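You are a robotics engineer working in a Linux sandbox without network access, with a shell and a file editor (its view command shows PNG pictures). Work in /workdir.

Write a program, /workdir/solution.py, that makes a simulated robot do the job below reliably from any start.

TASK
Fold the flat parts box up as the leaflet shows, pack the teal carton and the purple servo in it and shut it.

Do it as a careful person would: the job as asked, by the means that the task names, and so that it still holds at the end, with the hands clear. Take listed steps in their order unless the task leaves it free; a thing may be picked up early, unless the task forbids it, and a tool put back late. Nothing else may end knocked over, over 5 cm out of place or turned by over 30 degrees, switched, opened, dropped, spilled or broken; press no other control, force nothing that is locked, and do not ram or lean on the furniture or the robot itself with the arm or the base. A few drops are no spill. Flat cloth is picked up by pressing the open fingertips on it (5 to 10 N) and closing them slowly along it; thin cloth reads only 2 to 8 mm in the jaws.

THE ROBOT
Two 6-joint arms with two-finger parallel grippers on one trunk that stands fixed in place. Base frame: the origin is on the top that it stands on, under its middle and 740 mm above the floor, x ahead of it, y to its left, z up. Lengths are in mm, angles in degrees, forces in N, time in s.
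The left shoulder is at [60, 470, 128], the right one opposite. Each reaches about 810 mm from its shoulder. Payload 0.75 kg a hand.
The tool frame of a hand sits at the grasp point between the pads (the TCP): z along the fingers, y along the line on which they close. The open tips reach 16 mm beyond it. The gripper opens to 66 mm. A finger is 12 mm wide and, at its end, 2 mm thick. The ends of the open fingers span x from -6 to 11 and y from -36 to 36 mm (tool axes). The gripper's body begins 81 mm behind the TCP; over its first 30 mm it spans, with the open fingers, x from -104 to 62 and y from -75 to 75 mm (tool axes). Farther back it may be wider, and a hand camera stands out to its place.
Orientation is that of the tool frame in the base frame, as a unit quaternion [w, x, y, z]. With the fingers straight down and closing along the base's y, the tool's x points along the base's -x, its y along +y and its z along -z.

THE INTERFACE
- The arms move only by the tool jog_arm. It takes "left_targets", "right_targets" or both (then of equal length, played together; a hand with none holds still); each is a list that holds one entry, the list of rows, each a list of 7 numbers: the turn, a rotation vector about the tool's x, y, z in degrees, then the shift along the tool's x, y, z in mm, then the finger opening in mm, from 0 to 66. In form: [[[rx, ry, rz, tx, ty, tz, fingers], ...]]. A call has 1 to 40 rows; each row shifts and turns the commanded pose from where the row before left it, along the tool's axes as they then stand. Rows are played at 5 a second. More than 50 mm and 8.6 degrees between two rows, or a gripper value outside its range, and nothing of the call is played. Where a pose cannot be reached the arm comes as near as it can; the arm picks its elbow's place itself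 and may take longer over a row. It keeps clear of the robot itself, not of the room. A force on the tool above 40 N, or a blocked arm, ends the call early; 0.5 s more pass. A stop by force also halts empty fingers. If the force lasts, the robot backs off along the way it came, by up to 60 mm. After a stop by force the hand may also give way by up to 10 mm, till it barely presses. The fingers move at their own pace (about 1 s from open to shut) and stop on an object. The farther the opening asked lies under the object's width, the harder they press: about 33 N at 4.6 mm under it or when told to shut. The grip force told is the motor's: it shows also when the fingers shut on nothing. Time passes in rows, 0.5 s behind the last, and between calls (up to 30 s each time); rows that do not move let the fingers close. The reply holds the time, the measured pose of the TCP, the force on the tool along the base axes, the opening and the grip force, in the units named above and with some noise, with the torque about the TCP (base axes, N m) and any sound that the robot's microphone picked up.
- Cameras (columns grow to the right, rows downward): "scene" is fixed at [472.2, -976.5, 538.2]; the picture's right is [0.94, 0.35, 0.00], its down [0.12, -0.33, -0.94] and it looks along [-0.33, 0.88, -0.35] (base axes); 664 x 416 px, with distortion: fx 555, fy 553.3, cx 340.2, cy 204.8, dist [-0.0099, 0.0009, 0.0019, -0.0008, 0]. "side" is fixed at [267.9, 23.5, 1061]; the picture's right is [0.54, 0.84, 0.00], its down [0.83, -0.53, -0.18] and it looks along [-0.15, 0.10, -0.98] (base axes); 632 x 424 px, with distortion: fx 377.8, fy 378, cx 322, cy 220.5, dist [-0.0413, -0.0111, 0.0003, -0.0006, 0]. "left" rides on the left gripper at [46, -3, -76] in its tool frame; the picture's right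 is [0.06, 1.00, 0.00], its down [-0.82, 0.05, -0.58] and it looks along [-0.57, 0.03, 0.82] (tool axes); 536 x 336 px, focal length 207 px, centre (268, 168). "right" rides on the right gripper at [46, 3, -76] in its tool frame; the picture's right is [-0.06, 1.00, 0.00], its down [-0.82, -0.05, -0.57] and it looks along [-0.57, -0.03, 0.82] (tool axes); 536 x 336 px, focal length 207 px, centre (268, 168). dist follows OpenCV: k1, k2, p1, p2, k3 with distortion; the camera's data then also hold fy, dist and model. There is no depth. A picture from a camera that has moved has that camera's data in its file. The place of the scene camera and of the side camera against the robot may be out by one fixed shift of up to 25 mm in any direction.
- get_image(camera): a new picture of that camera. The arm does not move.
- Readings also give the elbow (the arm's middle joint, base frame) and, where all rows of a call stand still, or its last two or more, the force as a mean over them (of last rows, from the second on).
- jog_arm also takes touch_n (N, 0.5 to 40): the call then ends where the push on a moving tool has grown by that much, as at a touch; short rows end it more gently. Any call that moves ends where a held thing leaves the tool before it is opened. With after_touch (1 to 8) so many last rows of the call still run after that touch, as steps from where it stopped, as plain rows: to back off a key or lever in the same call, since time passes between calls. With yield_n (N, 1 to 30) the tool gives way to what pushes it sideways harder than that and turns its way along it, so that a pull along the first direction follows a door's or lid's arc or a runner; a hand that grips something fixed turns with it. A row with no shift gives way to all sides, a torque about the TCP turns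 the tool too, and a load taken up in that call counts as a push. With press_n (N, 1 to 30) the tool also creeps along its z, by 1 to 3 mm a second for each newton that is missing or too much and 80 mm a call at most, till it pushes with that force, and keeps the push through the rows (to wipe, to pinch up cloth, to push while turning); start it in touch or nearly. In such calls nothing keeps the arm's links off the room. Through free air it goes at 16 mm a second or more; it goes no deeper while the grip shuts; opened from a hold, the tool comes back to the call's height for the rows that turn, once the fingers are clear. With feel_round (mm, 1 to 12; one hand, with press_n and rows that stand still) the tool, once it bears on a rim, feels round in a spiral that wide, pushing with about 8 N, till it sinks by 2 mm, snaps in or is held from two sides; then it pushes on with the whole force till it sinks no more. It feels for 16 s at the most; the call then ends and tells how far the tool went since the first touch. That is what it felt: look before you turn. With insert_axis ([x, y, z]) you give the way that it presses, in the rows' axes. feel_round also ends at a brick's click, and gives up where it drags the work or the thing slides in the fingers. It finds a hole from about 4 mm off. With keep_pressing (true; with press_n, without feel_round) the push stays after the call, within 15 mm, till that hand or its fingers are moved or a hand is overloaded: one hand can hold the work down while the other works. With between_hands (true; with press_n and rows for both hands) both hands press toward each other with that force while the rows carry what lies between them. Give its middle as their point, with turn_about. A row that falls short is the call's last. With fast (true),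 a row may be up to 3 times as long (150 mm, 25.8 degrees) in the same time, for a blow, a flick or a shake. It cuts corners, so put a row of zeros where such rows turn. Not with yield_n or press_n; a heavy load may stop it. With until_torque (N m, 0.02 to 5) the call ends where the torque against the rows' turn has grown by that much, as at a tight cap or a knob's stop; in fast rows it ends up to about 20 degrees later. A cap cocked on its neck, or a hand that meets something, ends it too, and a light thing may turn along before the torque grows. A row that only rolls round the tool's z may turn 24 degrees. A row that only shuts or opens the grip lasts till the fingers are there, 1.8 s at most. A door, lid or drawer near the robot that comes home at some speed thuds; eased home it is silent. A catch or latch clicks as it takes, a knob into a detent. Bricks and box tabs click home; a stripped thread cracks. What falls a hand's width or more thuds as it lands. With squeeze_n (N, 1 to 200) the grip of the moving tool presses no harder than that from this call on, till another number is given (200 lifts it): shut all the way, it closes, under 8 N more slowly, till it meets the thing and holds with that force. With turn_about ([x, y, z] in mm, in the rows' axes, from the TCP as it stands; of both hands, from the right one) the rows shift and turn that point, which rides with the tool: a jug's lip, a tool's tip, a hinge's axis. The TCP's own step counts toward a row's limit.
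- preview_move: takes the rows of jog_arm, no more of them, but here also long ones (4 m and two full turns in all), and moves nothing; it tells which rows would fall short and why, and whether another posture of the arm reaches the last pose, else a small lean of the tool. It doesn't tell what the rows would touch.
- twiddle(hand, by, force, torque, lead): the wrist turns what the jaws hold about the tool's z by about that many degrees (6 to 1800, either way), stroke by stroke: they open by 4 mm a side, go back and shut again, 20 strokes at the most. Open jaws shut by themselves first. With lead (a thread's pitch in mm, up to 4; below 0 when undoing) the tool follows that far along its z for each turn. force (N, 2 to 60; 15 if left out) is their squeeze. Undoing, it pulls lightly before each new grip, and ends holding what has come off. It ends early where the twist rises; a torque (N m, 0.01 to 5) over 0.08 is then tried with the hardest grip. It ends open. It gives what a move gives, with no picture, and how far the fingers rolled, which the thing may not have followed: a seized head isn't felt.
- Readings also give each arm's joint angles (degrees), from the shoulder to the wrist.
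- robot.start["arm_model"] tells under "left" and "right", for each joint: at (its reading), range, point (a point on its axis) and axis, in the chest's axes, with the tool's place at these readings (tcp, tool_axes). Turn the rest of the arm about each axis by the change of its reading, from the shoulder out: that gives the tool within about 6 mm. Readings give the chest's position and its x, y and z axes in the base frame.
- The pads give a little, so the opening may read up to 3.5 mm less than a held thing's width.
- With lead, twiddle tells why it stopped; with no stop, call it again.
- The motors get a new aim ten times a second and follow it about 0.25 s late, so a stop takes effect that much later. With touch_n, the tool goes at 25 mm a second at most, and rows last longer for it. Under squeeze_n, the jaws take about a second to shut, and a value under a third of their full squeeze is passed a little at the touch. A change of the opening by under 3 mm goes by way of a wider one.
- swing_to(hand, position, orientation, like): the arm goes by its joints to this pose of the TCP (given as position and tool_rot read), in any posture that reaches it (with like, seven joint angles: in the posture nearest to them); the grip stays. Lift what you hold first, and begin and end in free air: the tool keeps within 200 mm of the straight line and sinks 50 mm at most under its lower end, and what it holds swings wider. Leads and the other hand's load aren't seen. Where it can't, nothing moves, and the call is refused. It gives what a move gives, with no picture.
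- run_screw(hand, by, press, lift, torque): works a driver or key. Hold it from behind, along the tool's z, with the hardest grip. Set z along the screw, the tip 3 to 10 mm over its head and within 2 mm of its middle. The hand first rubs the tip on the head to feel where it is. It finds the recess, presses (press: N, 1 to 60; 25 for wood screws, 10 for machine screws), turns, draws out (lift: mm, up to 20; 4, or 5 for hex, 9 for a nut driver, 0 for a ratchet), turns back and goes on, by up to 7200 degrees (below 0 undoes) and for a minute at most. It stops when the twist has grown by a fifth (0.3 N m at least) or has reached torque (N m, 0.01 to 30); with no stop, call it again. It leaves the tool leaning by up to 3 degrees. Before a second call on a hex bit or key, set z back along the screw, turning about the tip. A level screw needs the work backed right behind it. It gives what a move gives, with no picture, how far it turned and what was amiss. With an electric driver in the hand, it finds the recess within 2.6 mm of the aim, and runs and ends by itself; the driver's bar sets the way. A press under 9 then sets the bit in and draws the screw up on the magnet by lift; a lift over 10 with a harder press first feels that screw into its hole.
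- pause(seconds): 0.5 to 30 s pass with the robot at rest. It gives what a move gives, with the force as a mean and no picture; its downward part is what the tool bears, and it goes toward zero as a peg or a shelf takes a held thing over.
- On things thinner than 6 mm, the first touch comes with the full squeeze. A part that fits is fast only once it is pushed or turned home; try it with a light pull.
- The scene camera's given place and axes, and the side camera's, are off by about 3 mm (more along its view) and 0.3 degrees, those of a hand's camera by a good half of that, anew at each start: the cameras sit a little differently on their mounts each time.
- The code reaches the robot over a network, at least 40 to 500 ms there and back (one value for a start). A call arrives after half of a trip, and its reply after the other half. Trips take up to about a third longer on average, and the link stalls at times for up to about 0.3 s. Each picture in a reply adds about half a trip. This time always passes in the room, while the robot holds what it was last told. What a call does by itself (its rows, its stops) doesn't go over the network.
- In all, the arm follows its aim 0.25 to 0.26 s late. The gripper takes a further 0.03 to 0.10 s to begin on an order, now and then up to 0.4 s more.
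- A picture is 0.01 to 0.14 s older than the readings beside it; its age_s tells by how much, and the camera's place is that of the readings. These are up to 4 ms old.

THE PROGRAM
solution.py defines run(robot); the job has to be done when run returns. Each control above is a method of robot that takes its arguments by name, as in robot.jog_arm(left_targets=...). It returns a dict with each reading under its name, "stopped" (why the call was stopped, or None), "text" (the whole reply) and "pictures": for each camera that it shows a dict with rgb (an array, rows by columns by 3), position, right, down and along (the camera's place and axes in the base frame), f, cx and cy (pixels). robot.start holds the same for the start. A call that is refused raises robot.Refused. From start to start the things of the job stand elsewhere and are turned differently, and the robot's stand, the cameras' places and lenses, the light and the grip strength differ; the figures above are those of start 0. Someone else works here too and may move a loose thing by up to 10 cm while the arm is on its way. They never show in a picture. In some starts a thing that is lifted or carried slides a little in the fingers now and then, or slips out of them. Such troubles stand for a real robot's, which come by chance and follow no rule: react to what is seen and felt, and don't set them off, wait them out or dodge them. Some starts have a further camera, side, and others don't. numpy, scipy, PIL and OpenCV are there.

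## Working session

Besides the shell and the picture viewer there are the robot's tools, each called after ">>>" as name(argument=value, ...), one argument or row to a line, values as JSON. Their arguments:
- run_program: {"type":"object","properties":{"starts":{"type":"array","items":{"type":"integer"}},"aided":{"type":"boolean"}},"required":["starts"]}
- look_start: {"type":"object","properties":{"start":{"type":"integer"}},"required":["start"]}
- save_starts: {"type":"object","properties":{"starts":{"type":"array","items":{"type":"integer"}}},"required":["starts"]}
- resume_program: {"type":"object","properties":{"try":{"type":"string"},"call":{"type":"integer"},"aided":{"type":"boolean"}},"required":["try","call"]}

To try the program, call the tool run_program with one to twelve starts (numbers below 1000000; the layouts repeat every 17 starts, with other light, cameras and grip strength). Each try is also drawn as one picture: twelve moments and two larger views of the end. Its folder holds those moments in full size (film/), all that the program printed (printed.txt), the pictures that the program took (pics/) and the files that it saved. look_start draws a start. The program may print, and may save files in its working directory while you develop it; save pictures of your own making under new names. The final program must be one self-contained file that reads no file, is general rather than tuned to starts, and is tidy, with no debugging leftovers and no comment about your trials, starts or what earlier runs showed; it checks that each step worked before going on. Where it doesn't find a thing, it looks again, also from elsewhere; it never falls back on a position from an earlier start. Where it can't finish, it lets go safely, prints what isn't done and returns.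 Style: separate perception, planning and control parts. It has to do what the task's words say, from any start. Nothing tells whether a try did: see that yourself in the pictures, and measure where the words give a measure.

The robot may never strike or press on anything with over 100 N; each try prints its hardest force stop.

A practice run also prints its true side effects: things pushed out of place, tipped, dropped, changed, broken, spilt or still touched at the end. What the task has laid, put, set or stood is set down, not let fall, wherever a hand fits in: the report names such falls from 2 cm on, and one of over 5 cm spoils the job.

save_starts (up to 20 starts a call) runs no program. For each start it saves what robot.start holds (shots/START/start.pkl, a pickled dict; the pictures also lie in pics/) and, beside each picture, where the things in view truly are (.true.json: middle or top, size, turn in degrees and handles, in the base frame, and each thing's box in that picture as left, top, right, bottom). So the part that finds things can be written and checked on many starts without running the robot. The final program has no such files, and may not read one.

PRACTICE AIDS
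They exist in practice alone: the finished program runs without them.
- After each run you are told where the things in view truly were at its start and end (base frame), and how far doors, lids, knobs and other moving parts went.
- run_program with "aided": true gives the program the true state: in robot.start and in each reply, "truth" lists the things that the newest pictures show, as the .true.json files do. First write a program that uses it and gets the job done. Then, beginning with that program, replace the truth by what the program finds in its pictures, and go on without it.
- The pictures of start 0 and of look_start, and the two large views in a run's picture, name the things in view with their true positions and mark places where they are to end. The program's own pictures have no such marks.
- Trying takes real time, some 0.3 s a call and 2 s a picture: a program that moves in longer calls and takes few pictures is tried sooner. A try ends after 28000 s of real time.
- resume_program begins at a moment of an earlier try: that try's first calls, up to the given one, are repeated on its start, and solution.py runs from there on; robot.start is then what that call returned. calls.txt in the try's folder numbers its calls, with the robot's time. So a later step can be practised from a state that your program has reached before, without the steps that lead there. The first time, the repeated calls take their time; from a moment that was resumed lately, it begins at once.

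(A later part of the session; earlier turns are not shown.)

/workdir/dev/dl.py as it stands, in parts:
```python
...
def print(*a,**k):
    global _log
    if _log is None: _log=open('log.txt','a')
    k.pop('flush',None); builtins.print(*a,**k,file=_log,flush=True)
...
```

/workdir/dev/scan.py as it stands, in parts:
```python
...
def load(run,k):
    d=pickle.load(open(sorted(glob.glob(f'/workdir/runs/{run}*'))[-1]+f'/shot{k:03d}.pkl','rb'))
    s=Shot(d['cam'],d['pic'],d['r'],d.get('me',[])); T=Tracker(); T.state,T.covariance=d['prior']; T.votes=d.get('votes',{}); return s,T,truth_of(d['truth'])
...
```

```bash
cd /workdir; cat dev/hook.py dev/lib.py dev/L dev/ov.py dev/kin.py; cat solution.py
```

```text
exec(open('/workdir/dev/lib.py').read())
import builtins,copy
_lf=open('log.txt','a')
def log(*a): builtins.print(*a,file=_lf,flush=True)
def ii(v): return '('+' '.join('%.0f'%a for a in v)+')'
class Counter:
    def __init__(s,r,n=0): s.r=r; s.n=n; s.last=None; s.Refused=r.Refused; s.start=r.start
    def __getattr__(s,k):
        f=getattr(s.r,k)
        def g(**kw):
            s.n+=1; s.last=f(**kw); return s.last
        return g
G={'job':None,'k':0,'shot':None}
_move=Arms.move
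def move(self,hand,poses,**kw):
    ok=_move(self,hand,poses,**kw); r=self.reading; j=G['job']
    fr=sys._getframe(1)
    while fr.f_code.co_name in("press",): fr=fr.f_back
    who=fr.f_code.co_name+str(fr.f_lineno)
    extra=[l[:110] for l in r['text'].split('\n') if not l.startswith(('time','left_','right_','chest','left joints','right joints','stopped in','stops so far'))]
    quiet=G.get('quiet') or fr.f_code.co_name in('travel','settle','lift','hold')+G.get('mute',())
    if not quiet or not ok or extra:
        B=j.tracker.box(); lag=(tool_frame(r,hand).origin-self.aim[hand].origin)@B.axes
        log(f"#{self.robot.n} {who} {'N' if hand==j.near else 'F'} {ii(j.tip(hand))} lag{ii(lag)} F{ii(self.force(hand)@B.axes)} g{self.opening(hand):.0f}", '' if ok else 'q'+ii(np.array(r[hand+'_joint angles'])[[0,1,3,4,5,6]]),(r['stopped'] or '')[:70],*extra)
    if not ok:
        G['fails']=G.get('fails',0)+1
        if G['fails']>G.get('maxfails',1): raise Unfinished('dev: too many failed moves')
    return ok
Arms.move=move
_shot=Arms.shot
def shot(self,hand):
    s=_shot(self,hand); G['k']+=1; r=self.robot.last; s.truth=r.get('truth'); s.k=G['k']
    pickle.dump(dict(cam=hand,pic=r['pictures'][hand],truth=s.truth,r={k:v for k,v in self.reading.items() if k not in('pictures','text')},prior=(self.tracker.state.copy(),self.tracker.covariance.copy()),votes=copy.deepcopy(self.tracker.votes),me=list(self.mount_errors[hand])),open(f"shot{G['k']:03d}.pkl",'wb'))
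    return s
Arms.shot=shot
_correct=Tracker.correct
def correct(self,s,*a,**k):
    opened=list(self.votes); ok=_correct(self,s,*a,**k); b,ang=truth_of(s.truth); st=self.state
    cv2.imwrite(f"ov{s.k:03d}.jpg",overlay(self,s))
    old=G.setdefault('ang',{}); txt=[]
    for n in NAMES[1:]:
        e=self.angle(n); t=ang.get(n)
        if t is None:
            if abs(e-old.get(n,0))>2.5: txt.append(f"{short(n)}~{e:.0f}"); old[n]=e
        elif abs(t-old.get(n,0))>2.5 or abs(t-e)>4 or n in opened:
            txt.append(f"{short(n)}={t:.0f}/{e:.0f}"+(f"[{self.margins.get(n,0):.0f}]" if n in opened else '')); old[n]=t
        if t is not None:
            G.setdefault('true',{})[n]=t
            if G.get('cheat') and n not in self.votes and abs(t-e)>6: self.assume([18+NAMES.index(n)],t,2)
    if not(G.get('quiet') and ok and not txt): log(f"  L{s.k}{s.hand[0]} {'' if ok else 'LOST'} {self.quality[0]:.0f}/{self.quality[1]} {ii(st[[0,1,5]])}",('T'+ii([*b['centre'][:2],b['yaw']])+(f" tilt{b['tilt']}" if b['tilt'] else '')) if b else '',*txt)
    return ok
Tracker.correct=correct
def peek(j,*cams):
    for c in cams:
        r=j.arms.robot.get_image(camera=c); b,ang=truth_of(r.get('truth'))
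        log('  peek',c,b and (ii([*b['centre'],b['yaw']]),b['tilt']),*[f"{short(n)}={t:.0f}" for n,t in ang.items() if abs(t)>1])
def begin(robot,resume=None):
    if resume:
        d=pickle.load(open(glob.glob('/workdir/runs/'+resume[0]+'*')[0]+f'/state_{resume[1]}.pkl','rb'))
        c=Counter(robot,d['n']); r=c.pause(seconds=.5); j=Job(c,r); j.__dict__.update(d['job'])
        j.tracker.state,j.tracker.covariance=d['T']; j.arms.asked=d['asked']; j.arms.mount_errors=d['me']
        for h in HANDS: j.arms.aim[h]=Frame(*d['aim'][h])
    else:
        c=Counter(robot); j=Job(c,robot.start)
    G['job']=j; return j
def from_truth(j):
    b,_=truth_of(j.arms.robot.start['truth']); j.tracker.place_box(*b['centre'][:2],b['yaw'],4,2)
    j.lane=np.sign(b['centre'][1]); j.near,j.far=HANDS if j.lane>0 else HANDS[::-1]
    g=j.arms.goal(j.far); j.arms.move(j.far,[Pose(Frame(g.axes,vec(220,-j.lane*260,220)))],free=True)
def stages(j,*names):
    for n in names:
        a=j.arms; log(f"== {n} call {a.robot.n} t{a.reading['time']:.0f}")
        pickle.dump(dict(n=a.robot.n,job={k:v for k,v in j.__dict__.items() if k not in('arms','tracker')},T=(j.tracker.state,j.tracker.covariance),asked=a.asked,me=a.mount_errors,aim={h:tuple(a.aim[h]) for h in HANDS}),open(f'state_{n}.pkl','wb'))
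        if n=='end': break
        try: getattr(j,n)()
        except Unfinished as e: log('UNFINISHED',e); break

_measure=Job.measure
def measure(self,hand,name,*a,**k):
    e=_measure(self,hand,name,*a,**k); t=G.get('true',{}).get(name)
    if G.get('cheat') and t is not None and abs(t-e)>6:
        log('  CHEAT',short(name),round(e),t); self.tracker.expect(name,t,2); e=t
    return e
Job.measure=measure

def true_angle(j,name,cam='scene'):
    r=j.arms.robot.get_image(camera=cam); return truth_of(r.get('truth'))[1].get(name)

def dev(self,hand):
    r=self.arms.robot.get_image(camera=hand); b,ang=truth_of(r.get('truth'))
    log('  now',*[f"{short(n)}={t:.0f}" for n,t in ang.items() if abs(t)>2])
Job.dev=dev

_pick=Job.pick_up_edge
def pick(self,*a,**k):
    r=_pick(self,*a,**k); log(f'  picked {r:.0f}'); return r
Job.pick_up_edge=pick
import glob,pickle,sys,time,os
os.environ['OPENBLAS_NUM_THREADS']='1'
exec(compile(''.join(open(f).read() for f in sorted(glob.glob('/workdir/src/[a-z]_*.py'))),'/workdir/tmp/built.py','exec'))
open('/workdir/tmp/built.py','w').write(''.join(open(f).read() for f in sorted(glob.glob('/workdir/src/[a-z]_*.py'))))
np.set_printoptions(precision=1,suppress=True,linewidth=200)
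TN={'front wall':'front','wall top':'top','inner wall':'inner','back wall':'back','lid':'lid','lid flap':'flap'}
for s_,w_ in((-1,'left'),(1,'right')):
    TN[w_+' side']=('side',s_); TN[w_+' lid wing']=('wing',s_); TN[w_+' front ear']=('ear',s_,-1); TN[w_+' back ear']=('ear',s_,1)
def short(n): return n if isinstance(n,str) else n[0][0]+''.join('+' if a>0 else '-' for a in n[1:])
def truth_of(tr):
    b=None; a={}
    for t in tr or []:
        n=t['name'].replace('flat parts box','').strip()
        if n=='': b=t
        elif n in TN: a[TN[n]]=t['now']
    return b,a
def overlay(T,shot,state=None,k=2):
    st=T.state if state is None else state
    im=cv2.resize(shot.rgb[...,::-1],None,fx=k,fy=k); f=T.match(shot,st,np.arange(len(EDGES.panel)),4)
    cs,_=cv2.findContours(cv2.resize((~shot.free).astype(np.uint8),None,fx=k,fy=k),cv2.RETR_LIST,cv2.CHAIN_APPROX_SIMPLE); cv2.drawContours(im,cs,-1,(255,128,0),1)
    if f:
        o,s,v=T.peaks(f)
        for p,a,b in zip(f.pixels,s,v):
            if b: cv2.circle(im,tuple((p*k).astype(int)),3,(0,200,0) if a>.42 else(0,0,255),-1)
    return im
def sheet(ims,cols=3,W=600,name='/workdir/tmp/m.png'):
    ims=[cv2.resize(a,(W,int(W*ims[0].shape[0]/ims[0].shape[1])),interpolation=cv2.INTER_AREA) for a in ims]
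    while len(ims)%cols: ims.append(ims[0]*0)
    cv2.imwrite(name,np.vstack([np.hstack(ims[i:i+cols]) for i in range(0,len(ims),cols)]))
#!/bin/bash
n=$(ls -d /workdir/runs/* | tail -1 | sed 's/.*runs\///; s/_.*//')
for r in /workdir/runs/${1:-$n}_*; do echo $r; sed 's/  */ /g; s/\[ /[/g' $r/log.txt | cut -c1-${W:-230}; tail -1 $r/calls.txt; done
import sys,glob,cv2,numpy as np
run=sorted(glob.glob('/workdir/runs/%s*'%sys.argv[1]))[-1]; cols=int(sys.argv[3]) if len(sys.argv)>3 else 3; W=int(sys.argv[4]) if len(sys.argv)>4 else 520
ims=[]
for k in sys.argv[2].split(','):
    f=f'{run}/ov{int(k):03d}.jpg' if k.isdigit() else sorted(glob.glob(f'{run}/film/*'))[int(k[1:])] if k[0]=='f' else sorted(glob.glob(f'{run}/pics/*{"scene" if k[0]=="s" else "side"}.png'))[int(k[1:])]
    a=cv2.resize(cv2.imread(f),(W,int(W*.627)),interpolation=cv2.INTER_AREA); cv2.putText(a,k,(5,20),0,.6,(0,255,255),2); ims.append(a)
while len(ims)%cols: ims.append(ims[0]*0)
cv2.imwrite('/workdir/tmp/m.png',np.vstack([np.hstack(ims[i:i+cols]) for i in range(0,len(ims),cols)]))
import numpy as np
from scipy.spatial.transform import Rotation as Rot
class Chain:
    def __init__(s,m,chest=np.array([0,0,128.])):
        i=[0,1,3,4,5,6]
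        s.at=np.array(m['at'])[i]; s.rng=np.array(m['range'])[i]; s.pt=np.array(m['point'])[i]+chest
        s.ax=np.array(m['axis'])[i]; s.ax/=np.linalg.norm(s.ax,axis=1)[:,None]
        s.tcp=np.array(m['tcp'])+chest; s.R=Rot.from_matrix(np.array(m['tool_axes']).T).as_matrix()
    def fk(s,q):
        R=np.eye(3); t=np.zeros(3); pts=[]; axs=[]
        for k in range(6):
            pts.append(R@s.pt[k]+t); axs.append(R@s.ax[k])
            Q=Rot.from_rotvec(axs[-1]*np.radians(q[k]-s.at[k])).as_matrix()
            t=Q@(t-pts[-1])+pts[-1]; R=Q@R
        p=R@s.tcp+t; pts=np.array(pts); axs=np.array(axs)
        J=np.vstack([np.cross(axs,p-pts).T,axs.T])
        return p,R@s.R,J,pts
exec(open('/workdir/dev/hook.py').read())
def run(robot):
    G['cheat']=1; G['mute']=('pick_up_edge','slide_box')
    j=begin(robot); from_truth(j)
    stages(j,'prepare','fold_sides','fold_back_ears','fold_front_ears','end'); peek(j,'scene')
```

View /workdir/start0/pics/000_scene.png

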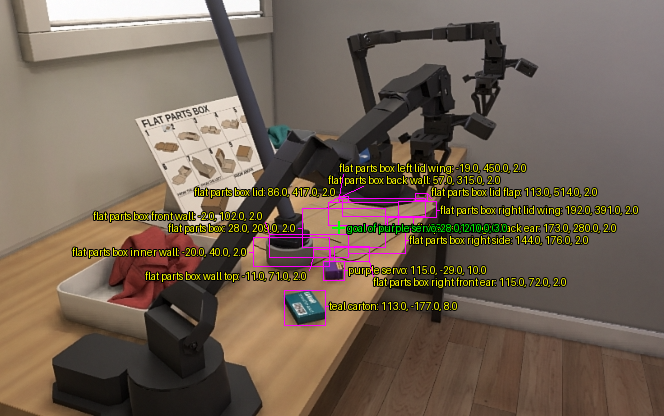

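```bash
cd /workdir; ls runs | tail -8; ls runs/029_start12*; W=170 dev/L 029 | tail -70
```

```text
026_start12
026_start4
027_start12
027_start4
028_start12
028_start4
029_start12
029_start4
calls.txt
film
film.png
log.txt
ov001.jpg
ov002.jpg
ov003.jpg
ov004.jpg
ov005.jpg
ov006.jpg
ov007.jpg
ov008.jpg
ov009.jpg
ov010.jpg
ov011.jpg
ov012.jpg
ov013.jpg
ov014.jpg
ov015.jpg
ov016.jpg
ov017.jpg
ov018.jpg
ov019.jpg
ov020.jpg
ov021.jpg
ov022.jpg
ov023.jpg
ov024.jpg
pics
printed.txt
shot001.pkl
shot002.pkl
shot003.pkl
shot004.pkl
shot005.pkl
shot006.pkl
shot007.pkl
shot008.pkl
shot009.pkl
shot010.pkl
shot011.pkl
shot012.pkl
shot013.pkl
shot014.pkl
shot015.pkl
shot016.pkl
shot017.pkl
shot018.pkl
shot019.pkl
shot020.pkl
shot021.pkl
shot022.pkl
shot023.pkl
shot024.pkl
solution.py
state_fold_back_ears.pkl
state_fold_sides.pkl
state_prepare.pkl
#103 fold_ear821 N (-32 102 98) lag(5 1 -4) F(-0 -2 -7) g66 
 L19r 70/167 (167 -220 178) T(164 -212 178) s-=76/79 e-+=72/73[5]
 L20r 74/172 (168 -220 178) T(164 -212 178)
#107 fold_ear817 N (-46 111 22) lag(0 -1 3) F(-1 -1 5) g36 
#108 fold_ear818 N (-51 48 14) lag(3 10 -4) F(5 14 -3) g36 
 now e-+=93 s-=76 s+=78
#110 fold_ear821 N (-33 100 98) lag(3 -0 -4) F(-1 -1 -6) g66 
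 L21r 65/156 (163 -183 184) T(157 -173 -175) e-+=72/73[6]
 L22r 69/159 (163 -183 184) T(157 -173 -175)
#114 fold_ear817 N (-48 111 23) lag(-1 -2 4) F(-1 -1 6) g36 
#115 fold_ear818 N (-60 37 19) lag(1 2 1) F(5 4 2) g36 
 now e-+=103 s-=75 s+=78
#117 fold_ear821 N (-35 101 98) lag(2 1 -4) F(-1 -1 -6) g66 
 L23r 48/117 (166 -154 198) T(158 -144 -161) e-+=72/73[4]
 L24r 54/130 (166 -153 198) T(158 -144 -161)
#121 fold_ear817 N (-50 112 23) lag(-3 -1 4) F(-1 -2 4) g36 
#122 fold_ear818 N (-37 71 18) lag(0 0 0) F(2 8 0) g36 q(59 3 125 -1 51 -49) right hand out of reach, approached as far as the arm can: row 9 (row 9: the arm would meet t
UNFINISHED dev: too many failed moves
 peek scene ('(149 -137 2 -156)', 0) e-+=103 s+=78 s-=78 e+-=1
123 234.5 s get_image
/workdir/runs/029_start4
#1 from_truth69 F (-68 -454 204) lag(1 3 -0) F(-3 7 2) g66 
== prepare call 1 t2
 L1r 42/130 (183 -204 -176) T(182 -202 -176)
 L2r 54/147 (143 -190 183) T(139 -185 -177)
== fold_sides call 8 t14
 L3l 68/142 (140 -190 183) T(139 -185 -177)
 L4r 24/54 (138 -196 183) T(141 -199 -176)
 picked 25
 L5r 23/54 (130 -204 180) T(131 -206 -179) s-=8/8
#36 fold_side785 N (-97 -31 44) lag(-18 4 -4) F(-13 -6 -3) g66 
 L6r 26/63 (127 -208 179) T(125 -209 179) s-=45/46[8]
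#38 fold_side790 N (-54 -36 33) lag(-8 -1 5) F(-5 0 10) g20 
#39 fold_side792 N (-117 -36 99) lag(1 -2 -10) F(-0 1 -8) g66 
 L7r 24/62 (126 -208 179) T(125 -209 179) s-=79/79[6]
 L8r 22/57 (130 -211 180) T(126 -209 179)
 picked 19
 L9r 23/54 (147 -212 182) T(144 -209 -178) s+=3/4
 picked 28
 L10r 28/61 (159 -210 184) T(157 -208 -176) s+=13/10
#79 fold_side785 N (86 -34 44) lag(8 1 -4) F(5 0 -7) g66 
 L11r 24/52 (159 -213 184) T(157 -208 -176) s+=58/60[6]
#81 fold_side790 N (49 -41 33) lag(3 -6 5) F(3 -0 9) g20 
#82 fold_side792 N (117 -34 105) lag(-0 1 -4) F(1 -1 -7) g66 
 L12r 31/65 (159 -213 184) T(157 -208 -176) s+=78/78[7]
== fold_back_ears call 84 t130
 L13r 80/170 (156 -211 184) T(157 -208 -176)
#87 fold_ear817 N (-100 115 24) lag(0 -3 4) F(-1 -1 4) g36 
#88 fold_ear818 N (-45 62 17) lag(0 0 0) F(-5 -2 -1) g36 q(56 -9 140 -3 48 -39) stopped in row 20 (right hand): the force on the tool passed its limit
 now e-+=137 s-=76 s+=78
#90 fold_ear821 N (-32 101 97) lag(4 1 -5) F(1 -1 -7) g66 
 L14r 67/164 (158 -211 185) T(156 -206 -175) s-=74/78 e-+=71/72[5]
 L15r 68/168 (158 -211 185) T(156 -206 -175)
#94 fold_ear817 N (-51 110 22) lag(-3 -3 3) F(-2 -0 6) g36 
#95 fold_ear818 N (-52 46 14) lag(2 8 -4) F(7 12 -4) g36 
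 now e-+=92 s-=75 s+=78
#97 fold_ear821 N (-35 100 96) lag(1 -1 -6) F(1 -1 -8) g66 
 L16r 58/147 (145 -170 192) T(141 -165 -168) e-+=71/73[5]
 L17r 65/155 (145 -170 192) T(141 -165 -168)
#101 fold_ear817 N (-50 112 24) lag(-3 -1 4) F(-2 -0 5) g36 
#102 fold_ear818 N (-62 36 19) lag(-1 1 1) F(4 7 -1) g36 
 now e-+=97 s-=73 s+=78
#104 fold_ear821 N (-35 101 97) lag(1 -0 -5) F(-1 1 -8) g66 
 L18r 44/106 (134 -136 205) T(129 -131 -155) e-+=71/73[4]
 L19r 47/109 (134 -136 205) T(129 -131 -155)
#108 fold_ear817 N (-50 110 24) lag(-3 -3 4) F(-2 0 5) g36 
#109 fold_ear818 N (-39 86 16) lag(0 0 0) F(-11 -2 -3) g36 q(62 4 124 -1 53 -49) right hand out of reach, approached as far as the arm can: row 7 (row 7: the arm would me
UNFINISHED dev: too many failed moves
 peek scene ('(117 -124 2 -153)', 0) e-+=88 s-=76 s+=78
110 182.5 s get_image
```

```bash
cd /workdir; ls tmp pics | head -60; python3 - <<'E'
import json
print(json.dumps(json.load(open('/workdir/shots/12/pics/000_scene.true.json')))[:3500])
E
```

```text
pics:

tmp:
T.npy
a.png
b.png
built.py
c.png
comp.py
f25.png
f44.png
fits.pkl
ft0.png
lay.py
m.png
m2.py
rect.py
scene0.png
scene1.png
side0.png
side1.png
tips.py
{"time_s": 0.0, "things": [{"name": "flat parts box", "centre": [150.0, -128.0, 2.0], "size": [183.0, 163.0, 3.0], "yaw": 172.0, "tilt": 0, "foot_top_z": [0.0, 3.0], "box": [258, 224, 361, 269]}, {"name": "teal carton", "centre": [18.0, 239.0, 8.0], "size": [82.0, 52.0, 16.0], "yaw": 15.0, "tilt": 0, "foot_top_z": [0.0, 16.0], "box": [245, 335, 330, 378]}, {"name": "flat parts box inside", "top": [150.0, -130.0, 3.0], "size": [156.0, 126.0], "yaw": 172.0}, {"name": "purple servo", "centre": [119.0, 213.0, 10.0], "size": [54.0, 43.0, 20.0], "yaw": -28.0, "tilt": 0, "foot_top_z": [0.0, 20.0], "box": [208, 307,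 251, 343]}, {"name": "red t-shirt", "centre": [337.0, 247.0, 40.0], "corners": [[224.0, 276.0, 7.0], [378.0, 161.0, 66.0], [430.0, 209.0, 50.0], [328.0, 370.0, 7.0]], "top_z": 109.0, "box": [-2, 230, 139, 328]}, {"name": "flat parts box left side", "centre": [270.0, -146.0, 2.0], "moves": "turns", "axis": [-0.15, -0.99, 0.0], "pivot": [241.0, -142.0, 2.0], "now": 0.0, "shut_open": [90.0, 0.0], "box": [236, 220, 311, 247]}, {"name": "box leaflet", "centre": [475.0, -232.0, 133.0], "size": [420.0, 193.0, 265.0], "yaw": -89.0, "tilt": 0, "foot_top_z": [0.0, 265.0], "box": [106, 82, 299, 244]}, {"name": "flat parts box left front ear", "centre": [285.0, -40.0, 2.0], "handles": [[277.0, -16.0, 2.0]], "moves": "turns", "axis": [0.99, -0.15, 0.0], "pivot": [282.0, -69.0, 2.0], "now": -0.0, "shut_open": [90.0, 0.0], "box": [215, 240, 258, 257]}, {"name": "white basket", "centre": [325.0, 265.0, 30.0], "size": [290.0, 220.0, 60.0], "yaw": -90.0, "tilt": 0, "foot_top_z": [0.0, 60.0], "box": [-2, 232, 202, 326]}, {"name": "flat parts box left back ear", "centre": [254.0, -253.0, 2.0], "handles": [[239.0, -273.0, 2.0]], "moves": "turns", "axis": [-0.99, 0.15, 0.0], "pivot": [259.0, -224.0, 2.0], "now": 0.0, "shut_open": [90.0, 0.0], "box": [291, 213, 328, 224]}, {"name": "flat parts box front wall", "centre": [167.0, -19.0, 2.0], "moves": "turns", "axis": [0.99, -0.15, 0.0], "pivot": [162.0, -48.0, 2.0], "now": -0.0, "shut_open": [90.0, 0.0], "box": [233, 247, 347, 282]}, {"name": "flat parts box wall top", "centre": [171.0, 13.0, 2.0], "moves": "turns", "axis": [0.99, -0.15, 0.0], "pivot": [171.0, 10.0, 2.0], "now": -0.0, "shut_open": [90.0, 0.0], "box": [234, 257, 324, 282]}, {"name": "flat parts box inner wall", "centre": [176.0, 45.0, 2.0], "handles": [[179.0, 65.0, 2.0]], "moves":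 "turns", "axis": [0.99, -0.15, 0.0], "pivot": [172.0, 16.0, 2.0], "now": -0.0, "shut_open": [90.0, 0.0], "box": [209, 257, 321, 295]}, {"name": "flat parts box back wall", "centre": [134.0, -238.0, 2.0], "moves": "turns", "axis": [-0.99, 0.15, 0.0], "pivot": [138.0, -209.0, 2.0], "now": -0.0, "shut_open": [90.0, 0.0], "box": [314, 217, 409, 235]}, {"name": "flat parts box left lid wing", "centre": [226.0, -362.0, 2.0], "handles": [[244.0, -379.0, 2.0]], "moves": "turns", "axis": [-0.15, -0.99, 0.0], "pivot": [205.0, -355.0, 2.0], "now": 0.0, "shut_open": [90.0, 0.0], "box": [326, 201, 366, 217]}, {"name": "flat parts box right side", "centre": [31.0, -111.0, 2.0], "moves": "turns", "axis": [0.15, 0.99, 0.0], "pivot": [60.0, -115.0, 2.0], "now": -0.0, "shut_open": [90.0, 0.0], "box": [412, 244, 424, 253]}]}
```

View /workdir/runs/029_start4/film.png

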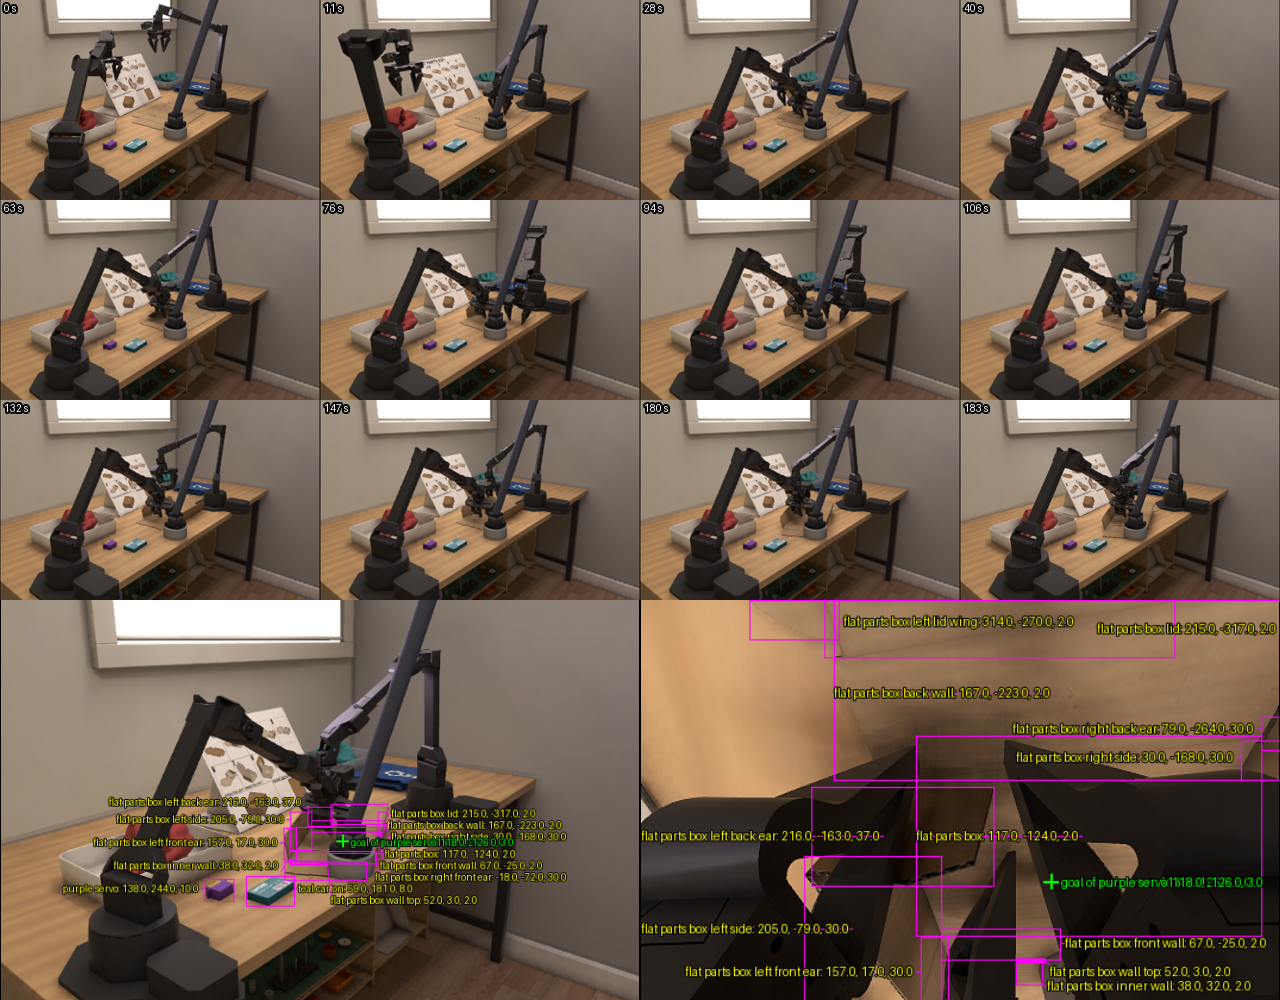

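```bash
cd /workdir; cat > tmp/lay2.py <<'E'
import json,glob,numpy as np,cv2
ims=[]
for k in range(17):
    things={}
    for f in glob.glob(f'shots/{k}/pics/*.true.json'):
        for t in json.load(open(f))['things']: things[t['name']]=t
    im=np.full((330,250,3),255,np.uint8)
    P=lambda x,y:(int((x+380)/4),int((660-y)/4))
    for n,t in things.items():
        if 'size' in t and len(t['size'])==3 and 'yaw' in t:
            a=np.radians(t['yaw']); R=np.array([[np.cos(a),-np.sin(a)],[np.sin(a),np.cos(a)]])
            w,h=t['size'][:2]
            c=np.array([[-w,-h],[w,-h],[w,h],[-w,h]])/2
            if n=='flat parts box': c=np.array([[-88,-202],[88,-202],[91,-137],[150,-137],[150,137],[136,284],[80,341],[-80,341],[-136,284],[-150,137],[-150,-137],[-91,-137]])
            pts=c@R.T+t['centre'][:2]
            col=(0,120,200) if 'parts box'==n[-9:] else (160,160,0) if 'teal c' in n else (200,0,160) if 'servo' in n else (90,90,90)
            cv2.polylines(im,[np.array([P(*p) for p in pts])],True,col,1)
            if 'basket' in n: print(k,'basket',[tuple(np.rint(p).astype(int).tolist()) for p in sorted(pts,key=lambda p:np.hypot(p[0]-100,p[1]))[:1]],t['yaw'],end=' ')
    print([(n[:6],t['centre'][:2],t['yaw']) for n,t in things.items() if n in('teal carton','purple servo','flat parts box')])
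    cv2.circle(im,P(0,0),12,(0,0,0));cv2.circle(im,P(60,470),25,(0,0,0));cv2.circle(im,P(60,-470),25,(0,0,0));cv2.putText(im,str(k),(3,15),0,.5,(0,0,255))
    ims.append(im)
ims.append(ims[0]*0)
cv2.imwrite('tmp/m.png',np.vstack([np.hstack(ims[i:i+6]) for i in (0,6,12)]))
E
python3 tmp/lay2.py
```

```text
[('flat p', [28.0, 209.0], -16.0), ('teal c', [113.0, -177.0], -47.0), ('purple', [115.0, -29.0], -61.0)]
1 basket [(215, 170)] -90.0 [('flat p', [151.0, -194.0], 153.0), ('teal c', [103.0, 222.0], -6.0), ('purple', [8.0, 257.0], 93.0)]
2 basket [(215, 120)] -90.0 [('flat p', [117.0, -204.0], 173.0), ('teal c', [10.0, 172.0], -75.0), ('purple', [141.0, 80.0], -123.0)]
3 basket [(215, 70)] -90.0 [('flat p', [133.0, -195.0], 160.0), ('teal c', [143.0, 92.0], -37.0), ('purple', [19.0, 197.0], 6.0)]
4 basket [(215, 120)] -90.0 [('flat p', [182.0, -202.0], -176.0), ('teal c', [59.0, 181.0], -84.0), ('purple', [138.0, 244.0], -82.0)]
[('flat p', [15.0, 208.0], 12.0), ('teal c', [134.0, -162.0], 127.0), ('purple', [20.0, -163.0], 43.0)]
[('flat p', [23.0, 208.0], -26.0), ('teal c', [152.0, -66.0], 69.0), ('purple', [41.0, -166.0], -139.0)]
7 basket [(215, 120)] -90.0 [('flat p', [85.0, -233.0], 165.0), ('teal c', [14.0, 109.0], -81.0), ('purple', [157.0, 244.0], -11.0)]
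8 basket [(215, 120)] -90.0 [('flat p', [158.0, -139.0], 165.0), ('teal c', [0.0, 168.0], 103.0), ('purple', [161.0, 150.0], -47.0)]
9 basket [(215, 70)] -90.0 [('flat p', [96.0, -182.0], 155.0), ('teal c', [53.0, 169.0], -158.0), ('purple', [104.0, 89.0], 180.0)]
10 basket [(215, 120)] -90.0 [('flat p', [100.0, -156.0], -177.0), ('teal c', [80.0, 209.0], -31.0), ('purple', [123.0, 84.0], -149.0)]
11 basket [(165, 70)] -90.0 11 basket [(410, -610)] -90.0 [('flat p', [43.0, -183.0], 154.0), ('teal c', [48.0, 259.0], -149.0), ('purple', [77.0, 79.0], 63.0)]
12 basket [(215, 120)] -90.0 [('flat p', [150.0, -128.0], 172.0), ('teal c', [18.0, 239.0], 15.0), ('purple', [119.0, 213.0], -28.0)]
13 basket [(215, 120)] -90.0 [('flat p', [115.0, -226.0], 172.0), ('teal c', [33.0, 198.0], 1.0), ('purple', [134.0, 230.0], -148.0)]
[('flat p', [39.0, 161.0], -5.0), ('teal c', [147.0, -150.0], -164.0), ('purple', [22.0, -170.0], 24.0)]
15 basket [(215, 120)] -90.0 [('flat p', [136.0, -226.0], 178.0), ('teal c', [132.0, 76.0], 170.0), ('purple', [107.0, 202.0], 166.0)]
16 basket [(215, 120)] -90.0 [('flat p', [117.0, -163.0], -179.0), ('teal c', [145.0, 144.0], -62.0), ('purple', [2.0, 213.0], 125.0)]
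```

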